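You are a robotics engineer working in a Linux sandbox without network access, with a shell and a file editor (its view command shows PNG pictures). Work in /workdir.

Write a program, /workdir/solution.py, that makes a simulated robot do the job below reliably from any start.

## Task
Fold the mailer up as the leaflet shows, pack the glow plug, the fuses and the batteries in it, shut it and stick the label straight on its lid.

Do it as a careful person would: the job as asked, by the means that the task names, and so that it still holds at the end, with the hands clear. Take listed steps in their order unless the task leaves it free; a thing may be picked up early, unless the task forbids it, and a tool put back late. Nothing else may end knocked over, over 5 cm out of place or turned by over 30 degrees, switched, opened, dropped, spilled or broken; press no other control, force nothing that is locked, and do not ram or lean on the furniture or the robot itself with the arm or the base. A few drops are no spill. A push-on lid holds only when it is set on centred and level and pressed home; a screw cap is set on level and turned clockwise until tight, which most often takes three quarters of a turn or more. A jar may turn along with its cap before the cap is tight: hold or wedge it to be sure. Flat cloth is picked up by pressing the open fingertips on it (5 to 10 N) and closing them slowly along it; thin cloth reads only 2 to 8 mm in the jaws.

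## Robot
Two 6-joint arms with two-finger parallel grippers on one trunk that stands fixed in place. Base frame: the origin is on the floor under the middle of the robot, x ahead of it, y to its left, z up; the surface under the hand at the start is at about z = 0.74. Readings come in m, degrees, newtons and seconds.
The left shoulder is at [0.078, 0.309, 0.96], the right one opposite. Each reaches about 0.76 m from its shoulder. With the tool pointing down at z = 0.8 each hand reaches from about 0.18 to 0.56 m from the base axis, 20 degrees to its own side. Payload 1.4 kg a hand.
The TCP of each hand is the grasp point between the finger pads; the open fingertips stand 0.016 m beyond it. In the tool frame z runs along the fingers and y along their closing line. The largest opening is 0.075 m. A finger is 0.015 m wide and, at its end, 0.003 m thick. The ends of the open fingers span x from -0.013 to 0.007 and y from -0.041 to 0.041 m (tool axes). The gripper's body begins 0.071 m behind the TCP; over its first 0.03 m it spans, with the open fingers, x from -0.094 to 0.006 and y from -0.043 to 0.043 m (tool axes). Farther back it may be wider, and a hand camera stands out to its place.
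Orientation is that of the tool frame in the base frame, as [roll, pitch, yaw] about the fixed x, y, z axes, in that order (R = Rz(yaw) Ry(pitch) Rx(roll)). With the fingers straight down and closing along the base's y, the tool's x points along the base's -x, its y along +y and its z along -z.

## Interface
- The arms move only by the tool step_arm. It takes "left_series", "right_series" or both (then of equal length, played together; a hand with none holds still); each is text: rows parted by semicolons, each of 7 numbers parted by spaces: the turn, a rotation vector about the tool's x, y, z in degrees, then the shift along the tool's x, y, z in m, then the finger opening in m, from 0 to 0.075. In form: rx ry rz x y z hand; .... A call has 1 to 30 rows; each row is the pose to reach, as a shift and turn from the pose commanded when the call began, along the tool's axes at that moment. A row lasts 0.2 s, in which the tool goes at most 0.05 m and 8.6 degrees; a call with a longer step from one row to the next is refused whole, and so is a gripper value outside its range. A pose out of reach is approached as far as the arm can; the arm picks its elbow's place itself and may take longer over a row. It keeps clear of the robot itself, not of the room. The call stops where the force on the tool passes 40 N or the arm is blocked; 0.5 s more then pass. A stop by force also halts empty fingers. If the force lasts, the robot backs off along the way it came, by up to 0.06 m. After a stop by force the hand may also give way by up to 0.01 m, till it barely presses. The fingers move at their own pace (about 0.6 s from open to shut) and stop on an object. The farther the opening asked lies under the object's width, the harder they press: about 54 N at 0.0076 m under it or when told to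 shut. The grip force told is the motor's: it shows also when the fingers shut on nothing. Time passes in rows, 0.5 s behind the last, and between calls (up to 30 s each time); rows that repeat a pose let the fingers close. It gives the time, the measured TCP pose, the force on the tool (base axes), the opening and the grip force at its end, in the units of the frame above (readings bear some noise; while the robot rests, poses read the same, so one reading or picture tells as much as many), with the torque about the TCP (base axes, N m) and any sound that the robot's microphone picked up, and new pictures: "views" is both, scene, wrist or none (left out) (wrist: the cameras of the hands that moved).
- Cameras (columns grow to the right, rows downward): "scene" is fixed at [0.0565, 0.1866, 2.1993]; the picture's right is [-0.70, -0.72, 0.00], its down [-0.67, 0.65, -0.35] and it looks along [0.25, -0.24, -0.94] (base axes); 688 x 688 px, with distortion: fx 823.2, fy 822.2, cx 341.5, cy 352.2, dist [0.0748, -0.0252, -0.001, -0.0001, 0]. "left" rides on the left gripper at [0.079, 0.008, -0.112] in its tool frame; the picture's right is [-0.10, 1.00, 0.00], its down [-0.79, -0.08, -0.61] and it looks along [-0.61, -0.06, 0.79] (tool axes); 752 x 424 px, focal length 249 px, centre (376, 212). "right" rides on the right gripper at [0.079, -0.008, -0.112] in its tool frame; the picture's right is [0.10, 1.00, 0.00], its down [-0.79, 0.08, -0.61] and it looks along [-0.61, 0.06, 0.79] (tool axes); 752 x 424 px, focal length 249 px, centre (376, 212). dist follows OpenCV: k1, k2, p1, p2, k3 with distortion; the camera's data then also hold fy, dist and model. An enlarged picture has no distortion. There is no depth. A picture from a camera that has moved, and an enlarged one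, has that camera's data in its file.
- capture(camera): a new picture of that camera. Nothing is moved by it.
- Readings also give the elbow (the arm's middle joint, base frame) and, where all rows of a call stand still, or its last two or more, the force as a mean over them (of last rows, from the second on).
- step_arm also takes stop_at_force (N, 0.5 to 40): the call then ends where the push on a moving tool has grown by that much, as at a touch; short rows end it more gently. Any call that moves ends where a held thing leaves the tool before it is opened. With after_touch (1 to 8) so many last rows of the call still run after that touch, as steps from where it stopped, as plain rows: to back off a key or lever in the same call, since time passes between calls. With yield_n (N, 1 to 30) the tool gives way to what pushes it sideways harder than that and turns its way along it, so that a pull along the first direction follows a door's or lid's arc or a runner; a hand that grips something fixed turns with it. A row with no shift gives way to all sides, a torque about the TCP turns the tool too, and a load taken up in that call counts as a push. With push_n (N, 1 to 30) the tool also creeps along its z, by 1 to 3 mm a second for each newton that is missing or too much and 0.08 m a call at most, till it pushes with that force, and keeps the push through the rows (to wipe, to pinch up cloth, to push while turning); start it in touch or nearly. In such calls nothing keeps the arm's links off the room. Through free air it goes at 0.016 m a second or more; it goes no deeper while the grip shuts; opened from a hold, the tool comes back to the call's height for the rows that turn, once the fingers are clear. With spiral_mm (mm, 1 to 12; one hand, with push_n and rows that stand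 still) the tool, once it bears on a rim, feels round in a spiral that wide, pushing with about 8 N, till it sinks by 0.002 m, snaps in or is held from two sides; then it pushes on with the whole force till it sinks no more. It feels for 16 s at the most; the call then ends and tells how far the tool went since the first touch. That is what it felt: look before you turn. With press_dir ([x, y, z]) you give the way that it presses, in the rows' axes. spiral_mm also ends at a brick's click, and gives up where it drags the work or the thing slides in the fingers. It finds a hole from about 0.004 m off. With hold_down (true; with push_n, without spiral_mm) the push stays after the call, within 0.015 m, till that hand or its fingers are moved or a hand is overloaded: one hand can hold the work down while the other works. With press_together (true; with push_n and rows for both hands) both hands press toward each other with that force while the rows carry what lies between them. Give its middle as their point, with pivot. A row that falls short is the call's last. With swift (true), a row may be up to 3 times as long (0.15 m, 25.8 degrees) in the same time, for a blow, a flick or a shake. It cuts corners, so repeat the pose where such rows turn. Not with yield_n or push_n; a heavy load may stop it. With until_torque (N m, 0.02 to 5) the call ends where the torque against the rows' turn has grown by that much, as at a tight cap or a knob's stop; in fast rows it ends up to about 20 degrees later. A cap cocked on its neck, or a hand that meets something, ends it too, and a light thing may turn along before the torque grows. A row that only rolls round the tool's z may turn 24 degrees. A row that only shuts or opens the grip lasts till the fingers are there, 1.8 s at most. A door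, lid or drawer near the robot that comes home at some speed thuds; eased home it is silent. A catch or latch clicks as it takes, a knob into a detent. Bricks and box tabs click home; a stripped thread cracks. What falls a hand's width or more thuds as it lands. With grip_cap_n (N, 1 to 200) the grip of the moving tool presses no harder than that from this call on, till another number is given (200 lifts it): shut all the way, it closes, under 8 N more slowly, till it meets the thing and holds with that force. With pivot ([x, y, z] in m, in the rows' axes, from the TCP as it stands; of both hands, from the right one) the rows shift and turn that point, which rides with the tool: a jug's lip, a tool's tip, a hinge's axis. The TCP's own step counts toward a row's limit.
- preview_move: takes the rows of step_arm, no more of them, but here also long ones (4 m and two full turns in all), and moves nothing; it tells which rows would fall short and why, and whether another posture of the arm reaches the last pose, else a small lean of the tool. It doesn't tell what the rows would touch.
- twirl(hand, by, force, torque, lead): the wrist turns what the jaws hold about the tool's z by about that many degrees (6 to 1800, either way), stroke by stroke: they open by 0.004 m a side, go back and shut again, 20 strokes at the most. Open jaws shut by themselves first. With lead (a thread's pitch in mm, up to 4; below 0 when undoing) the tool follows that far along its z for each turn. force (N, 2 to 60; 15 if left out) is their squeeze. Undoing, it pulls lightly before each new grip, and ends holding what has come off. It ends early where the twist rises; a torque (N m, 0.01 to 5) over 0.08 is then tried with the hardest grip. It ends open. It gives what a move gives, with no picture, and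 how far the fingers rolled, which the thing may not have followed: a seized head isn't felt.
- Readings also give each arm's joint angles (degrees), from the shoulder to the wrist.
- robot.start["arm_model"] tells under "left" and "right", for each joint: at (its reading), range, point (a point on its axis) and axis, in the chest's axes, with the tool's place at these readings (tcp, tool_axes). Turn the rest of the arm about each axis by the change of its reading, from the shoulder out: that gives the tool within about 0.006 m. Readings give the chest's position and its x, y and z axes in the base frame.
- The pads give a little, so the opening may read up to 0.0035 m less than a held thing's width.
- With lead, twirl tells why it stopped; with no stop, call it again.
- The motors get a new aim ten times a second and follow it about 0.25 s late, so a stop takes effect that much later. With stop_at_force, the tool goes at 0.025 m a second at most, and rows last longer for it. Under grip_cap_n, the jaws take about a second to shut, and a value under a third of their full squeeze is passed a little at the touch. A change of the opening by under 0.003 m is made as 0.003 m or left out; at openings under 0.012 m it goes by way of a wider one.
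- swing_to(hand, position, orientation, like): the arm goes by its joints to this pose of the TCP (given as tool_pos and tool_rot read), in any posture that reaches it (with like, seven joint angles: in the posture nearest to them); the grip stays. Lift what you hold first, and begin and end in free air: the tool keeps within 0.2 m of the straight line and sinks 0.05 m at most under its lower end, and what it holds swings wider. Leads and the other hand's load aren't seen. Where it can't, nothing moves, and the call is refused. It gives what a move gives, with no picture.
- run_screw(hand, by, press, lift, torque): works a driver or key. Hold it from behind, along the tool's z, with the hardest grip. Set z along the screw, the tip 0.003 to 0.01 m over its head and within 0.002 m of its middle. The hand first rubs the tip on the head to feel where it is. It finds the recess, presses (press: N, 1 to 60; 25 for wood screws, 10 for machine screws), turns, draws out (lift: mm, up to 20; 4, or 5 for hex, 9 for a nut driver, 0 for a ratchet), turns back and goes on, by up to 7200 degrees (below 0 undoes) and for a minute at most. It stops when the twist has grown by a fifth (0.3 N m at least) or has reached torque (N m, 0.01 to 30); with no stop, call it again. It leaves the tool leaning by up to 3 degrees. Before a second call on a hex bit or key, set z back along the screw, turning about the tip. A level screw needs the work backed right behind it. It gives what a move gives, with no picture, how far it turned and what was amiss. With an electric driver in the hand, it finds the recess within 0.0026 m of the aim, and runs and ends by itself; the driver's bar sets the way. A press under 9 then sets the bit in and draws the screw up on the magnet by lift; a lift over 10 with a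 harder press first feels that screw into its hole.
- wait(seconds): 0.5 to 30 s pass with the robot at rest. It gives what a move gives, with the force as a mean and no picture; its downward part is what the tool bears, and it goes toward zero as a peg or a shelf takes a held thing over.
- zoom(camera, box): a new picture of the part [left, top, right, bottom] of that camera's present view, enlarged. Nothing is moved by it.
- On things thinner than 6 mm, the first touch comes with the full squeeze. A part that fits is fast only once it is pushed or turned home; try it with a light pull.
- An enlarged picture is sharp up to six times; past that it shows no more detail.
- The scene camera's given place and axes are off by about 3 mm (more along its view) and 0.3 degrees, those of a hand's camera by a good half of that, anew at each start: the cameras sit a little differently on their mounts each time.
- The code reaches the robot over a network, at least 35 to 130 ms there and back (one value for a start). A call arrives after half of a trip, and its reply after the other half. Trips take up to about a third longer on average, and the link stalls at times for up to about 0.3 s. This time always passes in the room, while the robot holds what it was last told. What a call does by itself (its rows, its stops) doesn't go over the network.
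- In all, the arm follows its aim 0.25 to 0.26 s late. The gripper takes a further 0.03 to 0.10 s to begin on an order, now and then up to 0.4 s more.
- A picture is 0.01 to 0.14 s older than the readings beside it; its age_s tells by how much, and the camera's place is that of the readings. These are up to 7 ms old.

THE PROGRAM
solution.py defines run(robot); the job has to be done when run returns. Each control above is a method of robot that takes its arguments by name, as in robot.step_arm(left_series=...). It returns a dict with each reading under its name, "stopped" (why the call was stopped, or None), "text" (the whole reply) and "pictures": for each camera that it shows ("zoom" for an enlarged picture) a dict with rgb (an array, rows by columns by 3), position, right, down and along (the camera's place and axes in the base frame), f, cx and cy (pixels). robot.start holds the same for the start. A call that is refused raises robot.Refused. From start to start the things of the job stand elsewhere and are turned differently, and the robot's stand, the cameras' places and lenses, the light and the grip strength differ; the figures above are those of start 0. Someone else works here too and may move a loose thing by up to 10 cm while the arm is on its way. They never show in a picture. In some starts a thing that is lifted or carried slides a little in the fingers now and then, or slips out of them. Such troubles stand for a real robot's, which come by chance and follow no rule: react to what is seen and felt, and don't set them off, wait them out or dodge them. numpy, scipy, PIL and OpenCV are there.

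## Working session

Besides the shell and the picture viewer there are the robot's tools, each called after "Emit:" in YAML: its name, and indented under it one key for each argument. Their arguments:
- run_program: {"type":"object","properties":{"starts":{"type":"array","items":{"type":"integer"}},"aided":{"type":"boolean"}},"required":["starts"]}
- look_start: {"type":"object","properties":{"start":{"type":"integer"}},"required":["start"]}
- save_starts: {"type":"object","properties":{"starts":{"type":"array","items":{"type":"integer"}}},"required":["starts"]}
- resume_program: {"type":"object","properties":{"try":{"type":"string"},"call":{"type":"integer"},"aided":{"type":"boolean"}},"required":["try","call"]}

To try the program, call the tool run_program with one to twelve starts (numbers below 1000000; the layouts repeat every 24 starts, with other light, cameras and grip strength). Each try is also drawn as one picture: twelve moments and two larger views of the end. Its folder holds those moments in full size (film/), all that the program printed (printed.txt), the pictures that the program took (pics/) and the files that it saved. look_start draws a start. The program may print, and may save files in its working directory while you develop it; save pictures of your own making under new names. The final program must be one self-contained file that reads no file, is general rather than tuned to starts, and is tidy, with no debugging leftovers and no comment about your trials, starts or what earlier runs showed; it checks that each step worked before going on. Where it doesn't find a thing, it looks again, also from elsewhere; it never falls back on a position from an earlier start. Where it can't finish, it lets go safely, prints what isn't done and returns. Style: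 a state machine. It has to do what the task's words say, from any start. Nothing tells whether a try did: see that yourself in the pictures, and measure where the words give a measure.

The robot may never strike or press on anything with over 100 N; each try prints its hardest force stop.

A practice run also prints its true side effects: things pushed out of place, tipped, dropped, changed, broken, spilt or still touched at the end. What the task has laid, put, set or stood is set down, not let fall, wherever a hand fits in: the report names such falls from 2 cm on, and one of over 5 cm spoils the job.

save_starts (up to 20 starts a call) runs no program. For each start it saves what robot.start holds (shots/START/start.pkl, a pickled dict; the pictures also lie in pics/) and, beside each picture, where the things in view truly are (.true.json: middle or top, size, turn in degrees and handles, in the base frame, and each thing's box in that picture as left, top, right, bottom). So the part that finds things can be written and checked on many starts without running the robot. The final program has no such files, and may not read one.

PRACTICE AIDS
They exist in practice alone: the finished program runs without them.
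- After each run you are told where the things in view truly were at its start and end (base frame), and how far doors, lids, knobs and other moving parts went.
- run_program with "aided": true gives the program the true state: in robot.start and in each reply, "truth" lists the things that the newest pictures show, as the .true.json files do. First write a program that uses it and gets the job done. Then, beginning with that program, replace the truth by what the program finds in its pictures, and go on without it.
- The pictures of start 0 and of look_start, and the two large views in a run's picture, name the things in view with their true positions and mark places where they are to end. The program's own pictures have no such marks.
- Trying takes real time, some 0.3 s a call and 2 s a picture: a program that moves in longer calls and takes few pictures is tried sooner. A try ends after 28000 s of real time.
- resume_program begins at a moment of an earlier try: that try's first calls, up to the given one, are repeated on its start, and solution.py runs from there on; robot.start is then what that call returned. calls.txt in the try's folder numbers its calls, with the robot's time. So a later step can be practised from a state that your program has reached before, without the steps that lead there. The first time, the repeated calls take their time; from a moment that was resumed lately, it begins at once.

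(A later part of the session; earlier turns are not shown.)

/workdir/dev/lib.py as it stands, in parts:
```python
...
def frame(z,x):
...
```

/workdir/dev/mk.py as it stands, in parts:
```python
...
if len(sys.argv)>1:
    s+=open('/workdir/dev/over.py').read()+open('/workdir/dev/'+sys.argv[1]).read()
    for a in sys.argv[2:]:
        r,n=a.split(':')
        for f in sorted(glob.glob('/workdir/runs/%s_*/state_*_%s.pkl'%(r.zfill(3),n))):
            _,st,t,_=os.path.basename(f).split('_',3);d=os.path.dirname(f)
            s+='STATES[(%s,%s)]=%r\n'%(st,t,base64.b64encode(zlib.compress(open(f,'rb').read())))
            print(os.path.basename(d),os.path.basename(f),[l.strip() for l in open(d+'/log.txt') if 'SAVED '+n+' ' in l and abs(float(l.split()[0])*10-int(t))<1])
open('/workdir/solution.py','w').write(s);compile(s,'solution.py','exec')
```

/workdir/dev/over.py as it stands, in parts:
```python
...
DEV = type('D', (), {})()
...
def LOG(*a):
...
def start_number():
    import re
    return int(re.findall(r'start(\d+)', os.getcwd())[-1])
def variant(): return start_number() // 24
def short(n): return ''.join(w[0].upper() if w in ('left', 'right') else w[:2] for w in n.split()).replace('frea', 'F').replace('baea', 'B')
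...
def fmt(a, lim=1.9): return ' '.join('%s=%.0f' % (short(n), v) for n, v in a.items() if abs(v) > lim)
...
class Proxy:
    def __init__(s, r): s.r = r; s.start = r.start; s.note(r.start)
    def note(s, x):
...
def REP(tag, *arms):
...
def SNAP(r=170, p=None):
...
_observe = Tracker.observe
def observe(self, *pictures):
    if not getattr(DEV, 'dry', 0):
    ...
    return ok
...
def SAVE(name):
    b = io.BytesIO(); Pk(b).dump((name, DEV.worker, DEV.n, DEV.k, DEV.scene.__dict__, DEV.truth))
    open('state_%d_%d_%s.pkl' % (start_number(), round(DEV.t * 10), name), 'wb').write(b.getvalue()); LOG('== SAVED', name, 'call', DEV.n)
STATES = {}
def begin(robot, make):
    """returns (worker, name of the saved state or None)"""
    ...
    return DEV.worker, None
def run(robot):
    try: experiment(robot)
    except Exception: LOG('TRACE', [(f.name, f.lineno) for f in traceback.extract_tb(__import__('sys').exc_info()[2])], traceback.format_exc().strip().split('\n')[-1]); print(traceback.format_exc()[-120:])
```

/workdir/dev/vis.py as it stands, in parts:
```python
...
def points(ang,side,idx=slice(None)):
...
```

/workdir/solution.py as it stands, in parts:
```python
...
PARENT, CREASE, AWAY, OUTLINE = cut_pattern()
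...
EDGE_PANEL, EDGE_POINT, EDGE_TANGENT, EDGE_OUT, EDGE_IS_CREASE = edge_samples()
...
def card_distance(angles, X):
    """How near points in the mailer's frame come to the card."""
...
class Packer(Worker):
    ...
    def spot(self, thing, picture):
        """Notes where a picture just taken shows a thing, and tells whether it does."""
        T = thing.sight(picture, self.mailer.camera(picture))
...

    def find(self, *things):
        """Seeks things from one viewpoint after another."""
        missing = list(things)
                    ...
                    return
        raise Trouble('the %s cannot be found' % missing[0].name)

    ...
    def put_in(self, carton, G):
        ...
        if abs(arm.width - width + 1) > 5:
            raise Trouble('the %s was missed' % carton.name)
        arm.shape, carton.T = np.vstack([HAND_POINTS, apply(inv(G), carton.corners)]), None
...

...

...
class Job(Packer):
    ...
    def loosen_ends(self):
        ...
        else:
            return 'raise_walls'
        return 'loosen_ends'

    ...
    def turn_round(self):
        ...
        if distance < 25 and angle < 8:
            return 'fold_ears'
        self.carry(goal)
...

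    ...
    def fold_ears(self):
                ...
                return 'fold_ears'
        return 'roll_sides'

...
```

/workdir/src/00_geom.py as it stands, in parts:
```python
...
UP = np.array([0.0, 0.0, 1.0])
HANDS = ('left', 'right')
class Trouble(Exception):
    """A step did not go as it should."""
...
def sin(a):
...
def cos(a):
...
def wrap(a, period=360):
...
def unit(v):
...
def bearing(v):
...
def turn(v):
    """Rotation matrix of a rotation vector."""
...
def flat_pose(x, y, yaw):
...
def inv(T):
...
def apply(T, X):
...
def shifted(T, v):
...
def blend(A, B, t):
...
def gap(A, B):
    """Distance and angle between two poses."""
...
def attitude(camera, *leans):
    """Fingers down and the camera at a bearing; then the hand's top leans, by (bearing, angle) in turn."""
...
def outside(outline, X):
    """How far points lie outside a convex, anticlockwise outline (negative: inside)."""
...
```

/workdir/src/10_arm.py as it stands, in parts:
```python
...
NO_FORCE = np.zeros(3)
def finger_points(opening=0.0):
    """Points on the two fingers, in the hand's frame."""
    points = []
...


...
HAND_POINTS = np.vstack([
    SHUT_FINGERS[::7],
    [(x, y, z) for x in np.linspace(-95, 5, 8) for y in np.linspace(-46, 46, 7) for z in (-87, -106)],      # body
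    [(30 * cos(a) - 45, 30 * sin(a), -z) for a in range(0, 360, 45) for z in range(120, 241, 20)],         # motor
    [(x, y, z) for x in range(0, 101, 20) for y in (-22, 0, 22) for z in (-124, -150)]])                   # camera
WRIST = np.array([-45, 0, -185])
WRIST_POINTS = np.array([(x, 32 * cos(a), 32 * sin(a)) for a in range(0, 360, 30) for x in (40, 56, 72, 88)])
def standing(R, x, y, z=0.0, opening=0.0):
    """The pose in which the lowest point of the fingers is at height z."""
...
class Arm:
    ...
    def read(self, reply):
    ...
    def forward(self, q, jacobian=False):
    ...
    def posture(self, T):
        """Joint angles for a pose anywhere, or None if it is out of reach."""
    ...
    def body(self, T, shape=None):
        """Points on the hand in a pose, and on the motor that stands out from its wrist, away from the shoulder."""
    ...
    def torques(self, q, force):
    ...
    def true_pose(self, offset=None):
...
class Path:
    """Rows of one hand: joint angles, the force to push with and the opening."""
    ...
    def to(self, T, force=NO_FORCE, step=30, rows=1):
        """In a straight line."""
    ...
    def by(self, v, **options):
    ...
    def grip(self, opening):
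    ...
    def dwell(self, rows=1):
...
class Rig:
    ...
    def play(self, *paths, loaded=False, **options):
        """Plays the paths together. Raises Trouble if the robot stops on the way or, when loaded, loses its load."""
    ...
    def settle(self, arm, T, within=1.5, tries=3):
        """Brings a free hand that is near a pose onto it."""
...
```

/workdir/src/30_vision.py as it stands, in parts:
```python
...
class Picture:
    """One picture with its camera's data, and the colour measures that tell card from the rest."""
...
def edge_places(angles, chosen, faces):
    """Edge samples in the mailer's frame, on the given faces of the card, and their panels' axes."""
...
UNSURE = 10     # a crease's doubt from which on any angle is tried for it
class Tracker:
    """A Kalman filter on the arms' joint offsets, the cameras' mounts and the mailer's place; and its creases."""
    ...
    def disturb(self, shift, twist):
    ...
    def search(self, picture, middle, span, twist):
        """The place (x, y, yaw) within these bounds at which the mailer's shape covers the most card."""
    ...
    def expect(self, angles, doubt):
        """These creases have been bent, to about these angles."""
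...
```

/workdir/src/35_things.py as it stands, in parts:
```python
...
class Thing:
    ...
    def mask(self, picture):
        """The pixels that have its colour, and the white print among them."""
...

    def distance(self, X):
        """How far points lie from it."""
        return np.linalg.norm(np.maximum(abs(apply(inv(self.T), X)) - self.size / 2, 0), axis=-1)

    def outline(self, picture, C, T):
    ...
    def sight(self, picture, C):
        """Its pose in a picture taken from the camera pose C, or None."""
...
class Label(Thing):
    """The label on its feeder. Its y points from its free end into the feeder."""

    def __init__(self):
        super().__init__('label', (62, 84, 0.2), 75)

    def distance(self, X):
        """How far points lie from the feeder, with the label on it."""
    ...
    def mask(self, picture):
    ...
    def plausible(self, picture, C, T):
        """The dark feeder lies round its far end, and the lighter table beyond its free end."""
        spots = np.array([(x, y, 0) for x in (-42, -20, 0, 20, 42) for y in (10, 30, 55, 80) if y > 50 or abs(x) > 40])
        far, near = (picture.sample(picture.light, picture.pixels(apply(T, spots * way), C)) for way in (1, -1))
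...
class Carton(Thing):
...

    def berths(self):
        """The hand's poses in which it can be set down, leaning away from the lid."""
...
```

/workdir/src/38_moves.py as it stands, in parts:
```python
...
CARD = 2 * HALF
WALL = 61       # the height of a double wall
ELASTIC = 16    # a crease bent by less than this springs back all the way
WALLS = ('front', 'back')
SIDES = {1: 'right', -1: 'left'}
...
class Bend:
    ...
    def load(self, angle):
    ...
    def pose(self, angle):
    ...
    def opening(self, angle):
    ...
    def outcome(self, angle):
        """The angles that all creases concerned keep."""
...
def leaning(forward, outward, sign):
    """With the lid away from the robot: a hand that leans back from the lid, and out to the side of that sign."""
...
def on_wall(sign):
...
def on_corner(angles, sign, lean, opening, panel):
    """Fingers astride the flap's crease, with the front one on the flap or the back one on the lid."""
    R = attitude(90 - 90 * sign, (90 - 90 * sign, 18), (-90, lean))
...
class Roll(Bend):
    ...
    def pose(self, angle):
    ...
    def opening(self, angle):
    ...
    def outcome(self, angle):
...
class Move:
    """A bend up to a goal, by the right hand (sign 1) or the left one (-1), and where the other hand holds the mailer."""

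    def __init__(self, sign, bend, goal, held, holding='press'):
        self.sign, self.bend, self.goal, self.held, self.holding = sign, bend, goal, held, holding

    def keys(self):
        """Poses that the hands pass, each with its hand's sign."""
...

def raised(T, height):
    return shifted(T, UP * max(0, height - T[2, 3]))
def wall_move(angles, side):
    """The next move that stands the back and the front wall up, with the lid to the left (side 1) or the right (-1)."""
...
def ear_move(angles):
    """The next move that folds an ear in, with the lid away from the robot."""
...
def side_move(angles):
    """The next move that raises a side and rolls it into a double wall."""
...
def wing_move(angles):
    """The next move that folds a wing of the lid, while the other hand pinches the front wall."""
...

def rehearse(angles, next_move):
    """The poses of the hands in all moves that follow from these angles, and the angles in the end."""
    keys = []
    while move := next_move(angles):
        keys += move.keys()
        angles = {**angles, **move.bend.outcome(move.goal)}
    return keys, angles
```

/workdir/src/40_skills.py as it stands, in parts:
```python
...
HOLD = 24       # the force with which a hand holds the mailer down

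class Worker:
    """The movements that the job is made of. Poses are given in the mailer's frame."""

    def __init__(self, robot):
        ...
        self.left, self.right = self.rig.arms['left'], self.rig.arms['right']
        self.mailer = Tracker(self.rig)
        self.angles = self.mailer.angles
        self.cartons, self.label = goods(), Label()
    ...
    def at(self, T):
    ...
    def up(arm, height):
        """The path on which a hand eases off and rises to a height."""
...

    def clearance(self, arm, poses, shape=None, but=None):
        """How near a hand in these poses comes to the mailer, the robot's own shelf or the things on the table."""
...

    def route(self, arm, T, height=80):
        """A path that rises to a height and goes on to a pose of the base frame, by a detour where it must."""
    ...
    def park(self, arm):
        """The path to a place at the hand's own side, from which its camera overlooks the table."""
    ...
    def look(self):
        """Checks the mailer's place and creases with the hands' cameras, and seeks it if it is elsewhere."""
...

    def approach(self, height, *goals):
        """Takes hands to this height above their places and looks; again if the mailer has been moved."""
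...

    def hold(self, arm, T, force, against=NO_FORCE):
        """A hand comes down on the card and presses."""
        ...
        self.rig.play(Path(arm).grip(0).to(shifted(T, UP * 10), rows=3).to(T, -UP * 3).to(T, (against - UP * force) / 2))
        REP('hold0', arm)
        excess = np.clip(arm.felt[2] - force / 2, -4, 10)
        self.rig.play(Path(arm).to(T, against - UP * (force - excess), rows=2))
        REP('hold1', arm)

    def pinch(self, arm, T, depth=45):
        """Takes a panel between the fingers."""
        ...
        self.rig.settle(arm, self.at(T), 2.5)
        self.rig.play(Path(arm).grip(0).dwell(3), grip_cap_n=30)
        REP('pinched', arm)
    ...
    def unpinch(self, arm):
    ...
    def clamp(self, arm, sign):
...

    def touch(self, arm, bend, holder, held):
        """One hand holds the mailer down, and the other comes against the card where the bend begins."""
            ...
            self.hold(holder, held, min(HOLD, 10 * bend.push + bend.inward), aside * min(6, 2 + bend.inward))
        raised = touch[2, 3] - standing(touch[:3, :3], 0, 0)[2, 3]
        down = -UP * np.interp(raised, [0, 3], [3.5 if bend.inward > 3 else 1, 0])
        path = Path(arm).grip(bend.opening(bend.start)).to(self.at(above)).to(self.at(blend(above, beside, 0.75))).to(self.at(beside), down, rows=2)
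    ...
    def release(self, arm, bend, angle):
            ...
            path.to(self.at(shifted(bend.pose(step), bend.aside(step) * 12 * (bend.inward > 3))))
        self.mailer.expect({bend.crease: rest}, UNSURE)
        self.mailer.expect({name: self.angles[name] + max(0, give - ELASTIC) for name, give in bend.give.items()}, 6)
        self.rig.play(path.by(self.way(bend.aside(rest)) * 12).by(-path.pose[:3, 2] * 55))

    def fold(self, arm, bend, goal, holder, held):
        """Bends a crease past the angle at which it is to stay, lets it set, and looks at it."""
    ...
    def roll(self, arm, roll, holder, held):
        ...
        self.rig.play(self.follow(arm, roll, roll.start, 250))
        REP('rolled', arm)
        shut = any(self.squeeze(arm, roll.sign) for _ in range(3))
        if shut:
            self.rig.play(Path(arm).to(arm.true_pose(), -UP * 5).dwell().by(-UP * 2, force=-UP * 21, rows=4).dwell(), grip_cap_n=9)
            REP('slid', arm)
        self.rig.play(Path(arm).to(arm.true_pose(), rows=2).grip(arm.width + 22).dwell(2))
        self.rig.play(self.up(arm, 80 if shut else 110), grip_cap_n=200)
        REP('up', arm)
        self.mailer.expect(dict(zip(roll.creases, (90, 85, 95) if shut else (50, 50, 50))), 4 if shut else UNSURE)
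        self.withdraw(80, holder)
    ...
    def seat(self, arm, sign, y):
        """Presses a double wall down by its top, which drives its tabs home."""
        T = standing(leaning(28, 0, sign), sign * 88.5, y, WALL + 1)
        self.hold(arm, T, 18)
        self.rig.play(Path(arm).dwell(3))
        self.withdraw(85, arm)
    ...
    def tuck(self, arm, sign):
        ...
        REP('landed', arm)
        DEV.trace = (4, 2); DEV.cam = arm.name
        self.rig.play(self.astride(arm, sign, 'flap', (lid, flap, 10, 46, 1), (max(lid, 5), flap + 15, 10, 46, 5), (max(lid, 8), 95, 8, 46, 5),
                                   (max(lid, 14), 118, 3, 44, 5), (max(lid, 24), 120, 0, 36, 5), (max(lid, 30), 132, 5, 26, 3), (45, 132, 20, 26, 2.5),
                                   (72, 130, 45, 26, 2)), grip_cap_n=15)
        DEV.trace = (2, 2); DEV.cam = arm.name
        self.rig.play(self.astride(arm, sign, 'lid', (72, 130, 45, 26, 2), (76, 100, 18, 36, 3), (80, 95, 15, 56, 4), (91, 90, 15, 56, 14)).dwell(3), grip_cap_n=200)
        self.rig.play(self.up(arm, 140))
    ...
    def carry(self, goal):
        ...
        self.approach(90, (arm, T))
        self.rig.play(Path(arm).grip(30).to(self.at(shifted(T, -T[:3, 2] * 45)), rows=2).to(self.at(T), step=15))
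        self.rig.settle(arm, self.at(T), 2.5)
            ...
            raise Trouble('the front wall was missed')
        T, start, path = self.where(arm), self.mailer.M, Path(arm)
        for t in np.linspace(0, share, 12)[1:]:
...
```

View /workdir/dev/a.png

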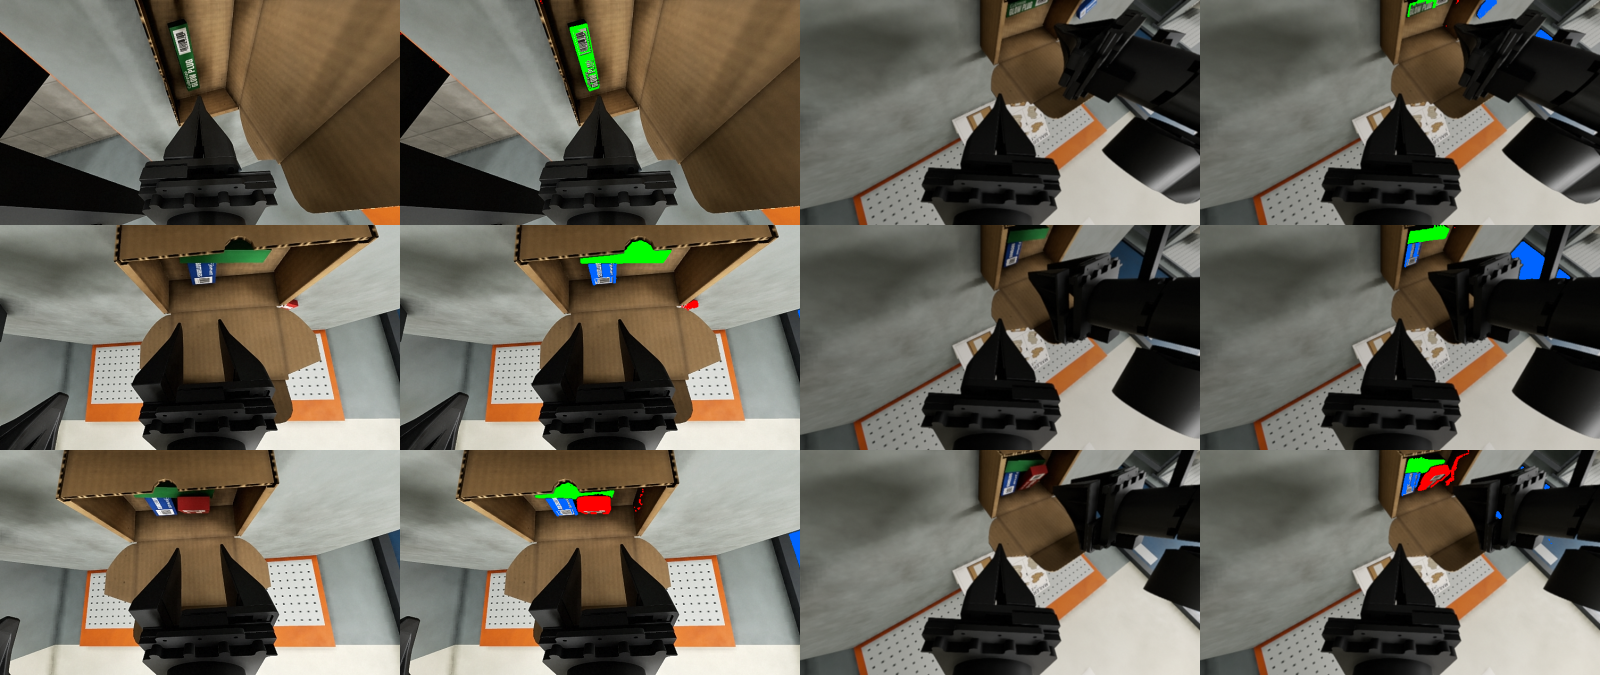

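```bash
cd /workdir; cat dev/t19.py | head -30; python3 dev/t19.py | head -17
```

```text
exec(open('/workdir/dev/off.py').read())
t0=time.time()
for n in range(24):
    t=truth(n);o=[]
    for th in goods()+[Label()]:
        s=th.name[0]+':'
        for cam in('scene','left','right'):
            P=Picture(Fake(n).start['pictures'][cam],cam);T=th.sight(P,P.pose)
            if T is None: s+=' -' if cam=='scene' else '';continue
            c=np.array(t[th.name]['centre'])*1000-UP*740;d=T[:3,3]-c;ray=unit(T[:3,3]-P.pose[:3,3]);e=d-ray*d[2]/ray[2]
            s+=' %s%.0f/%.0f/%.0f(%d)'%(cam[0],np.linalg.norm(e),d[2],wrap(bearing(T[:3,0])-t[th.name]['yaw'],360 if th.name=='label' else 180),th.share*10)
        o.append(s)
    print(n,*o,sep=' | ')
print(time.time()-t0)
0 | g: s17/1/0(10) l20/0/-4(8) r24/-1/1(7) | f: s17/0/1(10) r17/-3/2(9) | b: s17/0/-0(10) | l: - r11/-1/2(9)
1 | g: s11/1/1(10) r81/0/-4(9) | f: s10/0/-1(10) l24/-2/-3(9) r74/2/4(10) | b: s12/0/-1(10) l31/-1/-5(9) r59/1/-1(9) | l: - r27/-6/0(9)
2 | g: - l4/-2/-3(8) r48/1/3(8) | f: s1/0/1(8) l11/-1/-2(7) | b: s2/0/1(7) l7/-1/-2(9) r33/-1/1(7) | l: s2/1/-0(9)
3 | g: s5/0/1(10) l17/0/3(10) r44/0/-0(8) | f: s4/0/-2(10) l25/-0/-5(9) | b: s4/0/-2(10) l23/-1/3(9) r59/0/1(10) | l: s1/-0/-1(10) l42/0/2(9)
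4 | g: s6/1/-3(10) | f: s6/0/-0(9) l45/-1/2(9) | b: s6/0/-1(10) l34/-0/-0(7) | l: s5/-0/0(10) l47/0/-0(9)
5 | g: s2/1/-1(10) l11/-1/-1(8) r12/-3/-2(7) | f: s2/0/2(8) l15/-2/3(8) | b: - l12/-3/-1(8) | l: s4/0/-0(10) l557/1/-47(8) r9/1/-2(10)
6 | g: s2/1/-1(9) r55/1/2(9) | f: s2/-0/0(10) r44/1/3(10) | b: s2/0/-1(10) r35/-1/4(9) | l: - r19/-1/1(9)
7 | g: s6/1/-0(9) r119/1/-2(9) | f: s9/0/-2(10) l13/-0/3(9) | b: - l8/-1/4(7) r68/0/-5(10) | l: s7/0/-0(9) l25/1/1(9)
8 | g: - l9/-1/1(8) | f: s19/0/-6(7) l9/-2/1(9) r32/-2/-2(8) | b: - r38/-1/5(7) | l: s1/1/0(10) l17/2/-1(10)
9 | g: s10/0/-0(10) | f: s10/-0/0(9) l18/-2/3(9) | b: - l10/-0/5(8) | l: s12/0/-0(10) l42/-2/3(9)
10 | g: - l2/2/5(10) r45/-0/0(7) | f: s3/-0/1(9) l26/-1/9(8) | b: s3/-0/0(9) l15/-2/9(7) r77/1/3(10) | l: s4/-0/-0(9) r25/-2/-2(7)
11 | g: - l24/1/-0(9) r22/-1/4(9) | f: s11/-0/-0(9) l20/1/-0(10) r25/-2/4(9) | b: s10/-0/0(9) l41/2/-1(10) r34/-1/4(8) | l: s3/0/0(10) r26/1/3(10)
12 | g: - l11/-2/1(7) r13/-2/-2(7) | f: s9/-0/1(10) l7/-0/-1(7) | b: s7/0/2(10) | l: s8/0/-0(10) l544/1/-111(8) r14/-4/3(9)
13 | g: s5/1/1(10) r29/-2/-0(7) | f: s5/0/-2(10) l10/-2/2(8) | b: s5/0/0(10) l4/-1/0(9) | l: - l11/1/1(7)
14 | g: - l37/-1/4(9) | f: s5/-0/0(10) | b: - l30/-1/5(7) | l: s1/-0/-0(10)
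15 | g: s14/0/-1(8) l13/2/2(9) | f: s13/-0/-0(9) l20/0/4(7) | b: s12/-0/0(9) | l: - l21/1/-4(9)
16 | g: s4/1/0(8) l16/0/-3(9) | f: - l12/1/-2(9) | b: - | l: s3/-0/-0(10) l563/0/-5(8) r24/4/2(8)
```

```bash
cd /workdir; python3 - <<'E'
p='/workdir/src/40_skills.py';s=open(p).read()
def rep(a,b,new):
    global s
    i=s.index(a);j=s.index(b,i) if b else len(s);s=s[:i]+new+s[j:]
s=s.replace("""        self.mailer = Tracker(self.rig)
""","""        self.hand = {1: self.right, -1: self.left}
        self.mailer = Tracker(self.rig)
""")
rep('    def clearance(','    def route(','''    def room(self, X, but=None):
        """How near points come to the robot's own shelf or the things on the table."""
        things = [thing.distance(X).min() for thing in self.things if thing.T is not None and thing is not but]
        return min([shelf_distance(X)] + things)

    def clearance(self, arm, poses, shape=None, but=None):
        """How near a hand in these poses comes to the mailer or to anything else."""
        X = np.vstack([arm.body(T, shape) for T in poses])
        return min(self.room(X, but), card_distance(self.angles, apply(inv(self.mailer.M), X)))

''')
s=s.replace('''

class Worker:''','''

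def shelf_distance(X):
    """How near points come to the shelf that the robot's arms stand on."""
    return np.max([X[:, 0] - 155, abs(X[:, 1]) - 425, X[:, 2] - 170], 0).min()


class Worker:''')
rep('    def approach(','    def hold(','''    def approach(self, height, *goals, **options):
        """Takes hands to this height above their places and looks; again if the mailer has been moved."""
        for _ in range(3):
            before = self.mailer.M
            self.rig.play(*[self.route(arm, self.at(raised(T, height)), max(height, 80)) for arm, T in goals], **options)
            self.look()
            if max(gap(before, self.mailer.M)) < 15:
                return
        raise Trouble('the mailer does not lie still')

''')
s=s.replace("""        REP('hold0', arm)
""","""        if abs(arm.true_pose()[2, 3] - T[2, 3]) > 14:
            raise Trouble('the %s hand did not come down on the card' % arm.name)
""").replace("REP('hold1', arm)","REP('hold', arm)")
s=s.replace("def pinch(self, arm, T, depth=45):","def pinch(self, arm, T, depth=45, force=30):").replace("dwell(3), grip_cap_n=30)","dwell(3), grip_cap_n=force)")
rep('    def touch(','        raised = touch','''    def touch(self, move):
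        """One hand holds the mailer, and the other comes against the card where the bend begins."""
        arm, holder, bend = self.hand[move.sign], self.hand[-move.sign], move.bend
        touch, aside = bend.pose(bend.start), bend.aside(bend.start)
        beside = shifted(touch, aside * 12)
        above = shifted(beside, -touch[:3, 2] * 55)
        if move.holding == 'pinch':
            self.rig.play(self.route(arm, self.at(pose([move.sign * 170, 0, 170], leaning(0, 45, move.sign)))))
            self.approach(90, (holder, move.held))
            self.pinch(holder, move.held)
            self.rig.play(Path(holder).to(holder.true_pose(), -UP * 14, rows=2))
            self.approach(80, (arm, above))
        elif move.holding == 'clamp':
            self.approach(90, (holder, move.held), (arm, above))
            self.clamp(holder, -move.sign)
        else:
            self.approach(80, (holder, move.held), (arm, above))
            self.hold(holder, move.held, min(HOLD, 10 * bend.push + bend.inward), aside * min(6, 2 + bend.inward))
        self.mailer.expect({name: self.angles[name] for name in bend.outcome(bend.start)}, 6)
        self.mailer.expect({bend.crease: bend.start}, UNSURE)
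''')
s=s.replace("        raised = touch[2, 3] - standing","        height = touch[2, 3] - standing").replace("np.interp(raised, [0, 3]","np.interp(height, [0, 3]")
s=s.replace("""        self.mailer.expect({bend.crease: rest}, UNSURE)
        self.mailer.expect({name: self.angles[name] + max(0, give - ELASTIC) for name, give in bend.give.items()}, 6)
""","""        self.mailer.expect(bend.outcome(angle), 6)
""")
rep('    def fold(','        REP(\'rolled\'','''    def fold(self, move):
        """Bends a crease past the angle at which it is to stay, lets it set, and looks at it."""
        arm, holder = self.hand[move.sign], self.hand[-move.sign]
        self.touch(move)
        reached = self.stroke(arm, move.bend, move.goal)
        if move.goal > 60:
            self.rig.wait(3)
            REP('   dwell', arm)
        self.release(arm, move.bend, reached)
        if move.holding == 'pinch':
            self.withdraw(90, arm)
            self.unpinch(holder)
        else:
            self.withdraw(90, arm, holder)

    def roll(self, move):
        """Raises a side and rolls it in. Tells whether the double wall came shut."""
        arm, holder, roll = self.hand[move.sign], self.hand[-move.sign], move.bend
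        self.touch(move)
        self.rig.play(self.follow(arm, roll, roll.start, move.goal))
''')
s=s.replace("self.mailer.expect(dict(zip(roll.creases, (90, 85, 95) if shut else (50, 50, 50))), 4 if shut else UNSURE)","""if shut:
            self.mailer.know({**roll.outcome(move.goal), **{SIDES[roll.sign] + ear: 90 for ear in (' front ear', ' back ear')}}, 3)
        else:
            self.mailer.expect(dict.fromkeys(roll.creases, 50), UNSURE)""")
s=s.replace("""        T = standing(leaning(28, 0, sign), sign * 88.5, y, WALL + 1)
""","""        T = standing(leaning(28, 0, sign), sign * 88.5, y, WALL + 1)
        self.approach(85, (arm, T))
""")
s=s.replace("        DEV.trace = (4, 2); DEV.cam = arm.name\n","").replace("        DEV.trace = (2, 2); DEV.cam = arm.name\n","        REP('over', arm)\n")
rep('        self.rig.play(Path(arm).grip(30).to(self.at(shifted(T, -T[:3, 2] * 45))','        T, start, path =','''        self.pinch(arm, T, force=20)
''')
s=s.rstrip()+'''

    def pushing(self, arm, track, leans, but=None):
        """The poses in which shut fingers follow a track of points with the most room; None if it is out of reach."""
        home, found = bearing(arm.points[0] - track[0]), []
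        for lean in leans:
            for camera in (0, 60, -60):
                R = attitude(home + camera, (home, lean))
                poses = [standing(R, *point) for point in track]
                keys = [raised(poses[0], 80), *poses[::3], poses[-1], raised(poses[-1], 80)]
                if all(arm.posture(T) is not None for T in keys):
                    room = self.room(np.vstack([arm.body(T) for T in keys]), but)
                    found.append((min(room, self.clearance(arm, keys[:2], UPPER_POINTS)), poses))
                    if found[-1][0] > 14:
                        return poses
        return max(found, key=lambda entry: entry[0])[1] if found else None

    def press_along(self, tracks, force):
        """Hands that wait above the first poses of their tracks come down and slide what lies under them."""
        self.rig.play(*[Path(arm).to(shifted(track[0], UP * 14), rows=3) for arm, track in tracks])
        paths = []
        for arm, track in tracks:
            self.rig.settle(arm, shifted(track[0], UP * 14), 3)
        for arm, track in tracks:
            paths.append(Path(arm).to(track[0], -UP * force, rows=3).dwell())
            for A, B in zip(track, track[1:]):
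                paths[-1].to(B, force * (unit(B[:3, 3] - A[:3, 3] + 1e-6) / 2 - UP), step=60)
        self.rig.play(*[path.dwell() for path in paths])
        REP('slid', *[arm for arm, _ in tracks])

    def slide(self, course, contacts, leans):
        """Slides the mailer along a course of poses, with fingertips on these points of it."""
        tracks = [(arm, self.pushing(arm, [apply(M, point) for M in course], leans)) for arm, point in contacts]
        if any(track is None for _, track in tracks):
            raise Trouble('the mailer is out of reach')
        self.rig.play(*[self.route(arm, raised(track[0], 85)) for arm, track in tracks])
        self.look()
        if max(gap(course[0], self.mailer.M)) > 20:
            return
        self.press_along(tracks, 7)
        lag = np.mean([arm.true_pose()[:2, 3] - track[-1][:2, 3] for arm, track in tracks], 0)
        self.mailer.place(*course[-1][:2, 3] + lag, bearing(course[-1][:3, 0]), 12, 6)
        self.withdraw(100, *[arm for arm, _ in tracks])
'''
open(p,'w').write(s)
p='/workdir/src/10_arm.py';s=open(p).read()
s=s.replace("WRIST = np.array","UPPER_POINTS = HAND_POINTS[HAND_POINTS[:, 2] < -30]\nWRIST = np.array")
open(p,'w').write(s)
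p='/workdir/src/30_vision.py';s=open(p).read()
s=s.replace('''    def observe(self, *pictures):''','''    def know(self, angles, doubt):
        """These creases are held at these angles."""
        self.angles.update(angles)
        self.doubt.update(dict.fromkeys(angles, doubt))

    def observe(self, *pictures):''')
open(p,'w').write(s)
p='/workdir/src/35_things.py';s=open(p).read()
s=s.replace('''    def distance(self, X):
        """How far points lie from it."""
        return np.linalg.norm(np.maximum(abs(apply(inv(self.T), X)) - self.size / 2, 0), axis=-1)
''','''    def distance(self, X, T=None):
        """How far points lie from it, or would if it had this pose."""
        return np.linalg.norm(np.maximum(abs(apply(inv(self.T if T is None else T), X)) - self.size / 2, 0), axis=-1)
''')
s=s.replace('''    """The label on its feeder. Its y points from its free end into the feeder."""

    def __init__(self):
        super().__init__('label', (62, 84, 0.2), 75)

    def distance(self, X):''','''    """The label. On its feeder, its y points from its free end into the feeder."""

    def __init__(self, height=75, on_feeder=True):
        super().__init__('label', (62, 84, 0.2), height)
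        self.on_feeder = on_feeder

    def distance(self, X, T=None):''')
s=s.replace('''        spots = np.array([(x, y, 0) for x in (-42''','''        if not self.on_feeder:
            return True
        spots = np.array([(x, y, 0) for x in (-42''')
s=s.replace('''    def berths(self):''','''    def rim(self):
        """Points round it, where it lies."""
        corners = apply(self.T, self.corners[[0, 2, 6, 4, 0]] * [1, 1, 0])
        return np.vstack([np.linspace(a, b, 8) for a, b in zip(corners, corners[1:])])

    def shows_inside(self, picture, C):
        """Tells whether a camera above the mailer, with this pose in the mailer's frame, sees it between the walls."""
        solid = cv2.morphologyEx(self.mask(picture).astype(np.uint8), cv2.MORPH_OPEN, np.ones((7, 7), np.uint8))
        rays = np.c_[(np.argwhere(solid)[:, ::-1] - picture.centre) / picture.focal, np.ones(solid.sum())] @ C[:3, :3].T
        depth = (2 * self.height - C[2, 3]) / np.minimum(rays[:, 2], -1e-3)
        inside = outside(OUTLINE['base'], C[:3, 3] + depth[:, None] * rays) < -4
        return ((depth[inside] / picture.focal[0]) ** 2).sum() > 0.2 * self.size[0] * self.size[1]

    def berths(self):''')
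open(p,'w').write(s)
E
cat > src/45_goods.py <<'E'


# ---------------------------------------------------------------- handling the cartons and the label

LID = 60.5      # the height of the shut lid
GENTLE = 12     # the grip on a carton
OVERVIEW = pose([0, -25, 95], attitude(180, (180, 12), (-90, 16)))
VIEWPOINTS = [(330, 330, 180), (450, 220, 170), (430, 430, 200), (330, 120, 160), (300, 440, 130)]


def peeling(style):
    """The poses, in the label's frame, from which a hand looks at it twice, in which it takes it, and that peel it off."""
    camera, lean, tilt = style
    G = pose([0, -29, 0], attitude(camera, (0, lean), (-90, tilt)))
    looks = [shifted(G, UP * up - G[:3, 2] * back) for back, up in ((60, 25), (35, 5))]
    return looks + [shifted(G, v) for v in ([0, 0, 0], [0, 0, 15], [0, -8, 35], [0, -33, 60], [0, -53, 90])]


def laying(style):
    """The poses that lay the label on the lid, far end first."""
    return [pose([10, 44 - 71 * cos(slope), LID + 1 + 71 * sin(slope)], attitude(style[0], (0, style[1]), (-90, tilt)))
            for slope, tilt in ((49, 45), (35, 48), (20, 50), (4, 52))]


def on_label(x, y):
    return standing(attitude(180, (180, 42)), x, y, LID)


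BESIDE_LABEL = standing(leaning(25, 30, 1), 70, 0, LID)


class Packer(Worker):
    """Handles the cartons, with the left hand, and the label, with the right one. Their poses are in the base frame."""

    def __init__(self, robot):
        super().__init__(robot)
        self.load = None        # the carton in the left hand, and the pose in which it was taken

    def spot(self, thing, picture):
        """Notes where a picture just taken shows a thing, and tells whether it does."""
        C = self.mailer.camera(picture)
        T = thing.sight(picture, C)
        LOG('  spot', thing.name, picture.camera, None if T is None else (T[:3, 3], round(bearing(T[:3, 0]))))
        if T is None or not (180 < T[0, 3] < 850 and abs(T[1, 3]) < 680) or picture.camera != 'scene' and gap(C, T)[0] > 600:
            return False
        thing.T = T @ flat_pose(0, 0, 180) if thing is not self.label and thing.T is not None and T[:3, 0] @ thing.T[:3, 0] < 0 else T
        return True

    def find(self, *things):
        """Seeks things from one viewpoint after another."""
        missing = list(things)
        for viewpoint in [None] + VIEWPOINTS:
            arms = [arm for arm in self.hand.values() if any((thing is self.label) == (arm is self.right) for thing in missing)]
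            for arm in arms if viewpoint else []:
                x, y, camera = viewpoint
                self.rig.play(self.route(arm, pose([x, y * arm.side, 230], attitude(camera * arm.side, (180, 30))), 120))
            for camera in ['scene'] + [arm.name for arm in arms]:
                picture = self.rig.picture(camera)
                missing = [thing for thing in missing if not self.spot(thing, picture)]
                if not missing:
                    return
        raise Trouble('the %s cannot be found' % missing[0].name)

    def close_in(self, arm, thing, T, opening, height=100):
        """Takes a hand to a pose near a thing and looks at it from there. Tells whether it lies where it was thought to."""
        before = thing.T
        self.rig.play(self.route(arm, T, height).grip(opening).dwell(3))
        if not self.spot(thing, self.rig.picture(arm.name)):
            self.rig.play(self.up(arm, height))
            self.find(thing)
            return False
        return gap(before, thing.T)[0] < 35 and gap(before, thing.T)[1] < 15

    def drag(self, carton, poses):
        """Slides a carton over the table with a fingertip that passes these poses."""
        arm, before = self.left, carton.T
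        if not self.close_in(arm, carton, raised(poses[0], 75), 0):
            return
        error = np.r_[carton.T[:2, 3] - before[:2, 3], 0]
        self.press_along([(arm, [shifted(T, error) for T in poses])], 5)
        carton.T = shifted(carton.T, poses[-1][:3, 3] - poses[0][:3, 3])
        self.rig.play(self.up(arm, 80))
        picture = self.rig.picture(arm.name)
        if not self.spot(carton, picture):
            self.find(carton)

    def carton_grasp(self, carton, T):
        """The best grasp, in its own frame, on a carton that has this pose; or None if there is none."""
        arm, found = self.left, []
        fingers = np.vstack([finger_points(carton.size[1] + 22)[::3], HAND_POINTS])
        for lean in carton.leans:
            for camera in (0, 180):
                G = standing(attitude(camera, (camera, lean)), 0, 0, 4 - carton.height)
                poses = [shifted(T @ G, UP * z) for z in (0, 40, 90)]
                if all(arm.posture(step) is not None for step in poses):
                    found.append((min(self.clearance(arm, poses, fingers, carton), 14), -len(found), G))
        return max(found)[2] if found and max(found)[0] > 6 else None

    def pick(self, carton, G):
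        arm, width = self.left, carton.size[1]
        if not self.close_in(arm, carton, shifted(carton.T @ G, UP * 70), width + 24):
            return
        T = carton.T @ G
        for z in (22, 0):
            self.rig.play(Path(arm).to(shifted(T, UP * z), rows=3))
            self.rig.settle(arm, shifted(T, UP * z), 2)
        self.rig.play(Path(arm).grip(0).dwell(6), grip_cap_n=GENTLE)
        LOG('gripped', carton.name, arm.width, apply(inv(carton.T), arm.true_pose()[:3, 3]))
        if abs(arm.width - width + 1) > 5:
            raise Trouble('the %s was missed' % carton.name)
        arm.shape = np.vstack([HAND_POINTS, apply(inv(G), carton.corners)])
        self.load, carton.T = (carton, T), None

    def unload(self, T):
        """Lowers the carton in the hand the last of the way to a pose, and opens the fingers."""
        arm, (carton, _) = self.left, self.load
        self.rig.play(Path(arm).to(T, step=8).by(NO_FORCE, force=-UP * 1.5).dwell(), loaded=True)
        REP('set', arm)
        self.rig.play(Path(arm).to(arm.true_pose()).grip(carton.size[1] + 7).dwell(2))
        self.load, arm.shape = None, HAND_POINTS

    def set_in(self):
        """Sets the carton in the hand down at its place in the mailer."""
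        arm, (carton, _) = self.left, self.load
        upper = np.vstack([finger_points(carton.size[1] + 6)[400:], UPPER_POINTS])

        def over(T, z):
            return shifted(T, [0, -max(0, z - 26) / 3, z])

        berths = [shifted(T, UP * (CARD + 1 - (arm.shape @ T[2, :3]).min())) for T in carton.berths()]
        T = max(berths, key=lambda T: min(7, self.clearance(arm, [self.at(over(T, z)) for z in range(0, 81, 10)], upper)))
        self.approach(90, (arm, over(T, 80)), loaded=True)
        for z in (62, 26):
            self.rig.play(Path(arm).to(self.at(over(T, z)), step=12), loaded=True)
            self.rig.settle(arm, self.at(over(T, z)), 2.5, 2)
        self.unload(self.at(T))
        self.rig.play(Path(arm).to(self.at(over(T, 26)), step=13).to(self.at(over(T, 85))))

    def inspect(self):
        """Looks into the mailer, notes which cartons are in it, and tells the pose of the front one if it shows well."""
        self.approach(0, (self.left, OVERVIEW))
        picture = self.rig.picture('left')
        C = inv(self.mailer.M) @ self.mailer.camera(picture)
        for carton in self.cartons:
            carton.packed = carton.shows_inside(picture, C)
        T = self.cartons[0].sight(picture, pose(-UP * CARD) @ C)
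        LOG('inside', [carton.packed for carton in self.cartons], None if T is None else (T[:3, 3], bearing(T[:3, 0])))
        return T

    def nudge(self, T):
        """Pushes the carton that has this pose in the mailer towards the front wall."""
        arm, x, y = self.left, np.clip(T[0, 3], -15, 15), min(T[1, 3] + 21, 22)
        behind = standing(attitude(180, (180, 12), (-90, np.interp(y, [0, 18], [20, 28]))), x, y, CARD + 4)
        pushed = standing(attitude(180, (180, 12), (-90, 13)), x, -15, CARD + 4)
        self.rig.play(Path(arm).to(self.at(shifted(behind, [0, -14, 70]))).to(self.at(shifted(behind, UP * 28)), step=14))
        self.rig.settle(arm, self.at(shifted(behind, UP * 28)), 2)
        self.rig.play(Path(arm).to(self.at(behind), step=8).dwell().to(self.at(pushed), step=6))
        self.rig.settle(arm, self.at(pushed), 3, 2)
        REP('pushed', arm)
        self.rig.play(Path(arm).by(self.way([0, 7, 0])).by(UP * 25).to(self.at(OVERVIEW)))

    def peel(self, style):
        """Takes the label by its free end and peels it off the feeder. Tells whether it is in the fingers."""
        arm, label, poses = self.right, self.label, peeling(style)
        if not self.close_in(arm, label, label.T @ poses[0], 44, 150):
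            return False
        self.rig.play(Path(arm).to(label.T @ poses[1], rows=3))
        self.spot(label, self.rig.picture(arm.name))
        G = label.T @ poses[2]
        astride = shifted(G, -5 * G[:3, 1] * np.sign(G[2, 1]))
        self.rig.play(Path(arm).to(astride, step=12))
        self.rig.settle(arm, astride, 2)
        self.rig.play(Path(arm).to(G).grip(0).dwell(3), grip_cap_n=200)
        path = Path(arm)
        for T in poses[3:]:
            path.to(label.T @ T, step=8)
        self.rig.play(path)
        LOG('peeled', arm.width)
        picture = self.rig.picture(arm.name)
        return label.sight(picture, self.mailer.camera(picture)) is None

    def lay(self, style):
        """Lays the label in the fingers on the lid, and lets it go while the other hand holds it down."""
        arm, holder, poses = self.right, self.left, laying(style)
        self.rig.play(self.up(arm, 160))
        self.approach(0, (arm, shifted(poses[0], UP * 45)), (holder, shifted(on_label(-70, 35), UP * 60)))
        self.rig.play(Path(arm).to(self.at(shifted(poses[0], UP * 8)), rows=3))
        self.rig.settle(arm, self.at(shifted(poses[0], UP * 8)))
        for T in poses:
            self.rig.play(Path(arm).to(self.at(T), step=6))
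        REP('laid', arm)
        self.rig.play(Path(holder).to(self.at(shifted(on_label(10, 33), UP * 25))))
        self.hold(holder, on_label(10, 33), 8)
        across = arm.true_pose()[:3, 1]
        path = Path(arm).grip(16).by(8 * across * np.sign(across[2]), rows=2).dwell(2)
        self.rig.play(path.by(self.way([0, -30, 0]), step=6).by(self.way([30, -20, 40])))

    def smooth(self):
        """Strokes the label down from end to end, while the other hand holds the mailer."""
        arm, holder = self.left, self.right
        self.rig.play(self.up(arm, 85))
        self.approach(85, (arm, on_label(10, 38)), (holder, BESIDE_LABEL))
        self.hold(holder, BESIDE_LABEL, 16)
        self.hold(arm, on_label(10, 40), 7)
        self.rig.play(Path(arm).to(self.at(on_label(10, -38)), self.way([0, -6, -6]), step=10))
        REP('wiped', arm)
        self.withdraw(120, arm, holder)

    def label_on_lid(self):
        """The label's pose in the mailer's frame as the cameras show it on the lid, or None."""
        for camera in HANDS + ('scene',):
            picture = self.rig.picture(camera)
            T = Label(LID, on_feeder=False).sight(picture, inv(self.mailer.M) @ self.mailer.camera(picture))
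            LOG('  on lid', camera, None if T is None else (T[:3, 3], bearing(T[:3, 0])))
            if T is not None and np.linalg.norm(T[:2, 3]) < 90:
                return T
        return None
E
cat > src/50_plan.py <<'E'


# ---------------------------------------------------------------- room to work in

MIDDLE = pose([0, 40, 0])           # the flat mailer turns in the least room about this point
CLOSING_PLACE = flat_pose(424, -5, -90)
AMPLE, ENOUGH = 24, 11              # the margin that a move is planned with, and that it is still made with


def legs(*stops):
    """Poses, close together, that lead from each stop to the next."""
    poses = [stops[0]]
    for A, B in zip(stops, stops[1:]):
        distance, angle = gap(A, B)
        poses += [blend(A, B, t) for t in np.linspace(0, 1, int(np.ceil(max(distance / 22, angle / 6) - 0.05)) + 1)[1:]]
    return poses


def card_points(angles, poses):
    """Points on the edges of the mailer in each of these poses."""
    X = edge_places(angles, slice(None, None, 4), np.zeros(len(EDGE_PANEL[::4])))[0]
    return np.array([apply(M, X) for M in poses])


class Planner(Packer):
    """Finds the places at which the mailer can be worked on, and the ways to get it there and the cartons out of the way."""

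    def __init__(self, robot):
        super().__init__(robot)
        self.side = 1           # where the lid lies while the front and the back wall are raised
        self.sites = {}         # by the name of a move: the mailer's place for it, and the points that it sweeps
        self.far = 0            # how far from the robot the table is known to be free

    def swept(self, M, keys, angles):
        return np.vstack([self.hand[sign].body(M @ T) for sign, T in keys] + [card_points(angles, [M])[0]])

    def margin(self, M, keys, angles=None):
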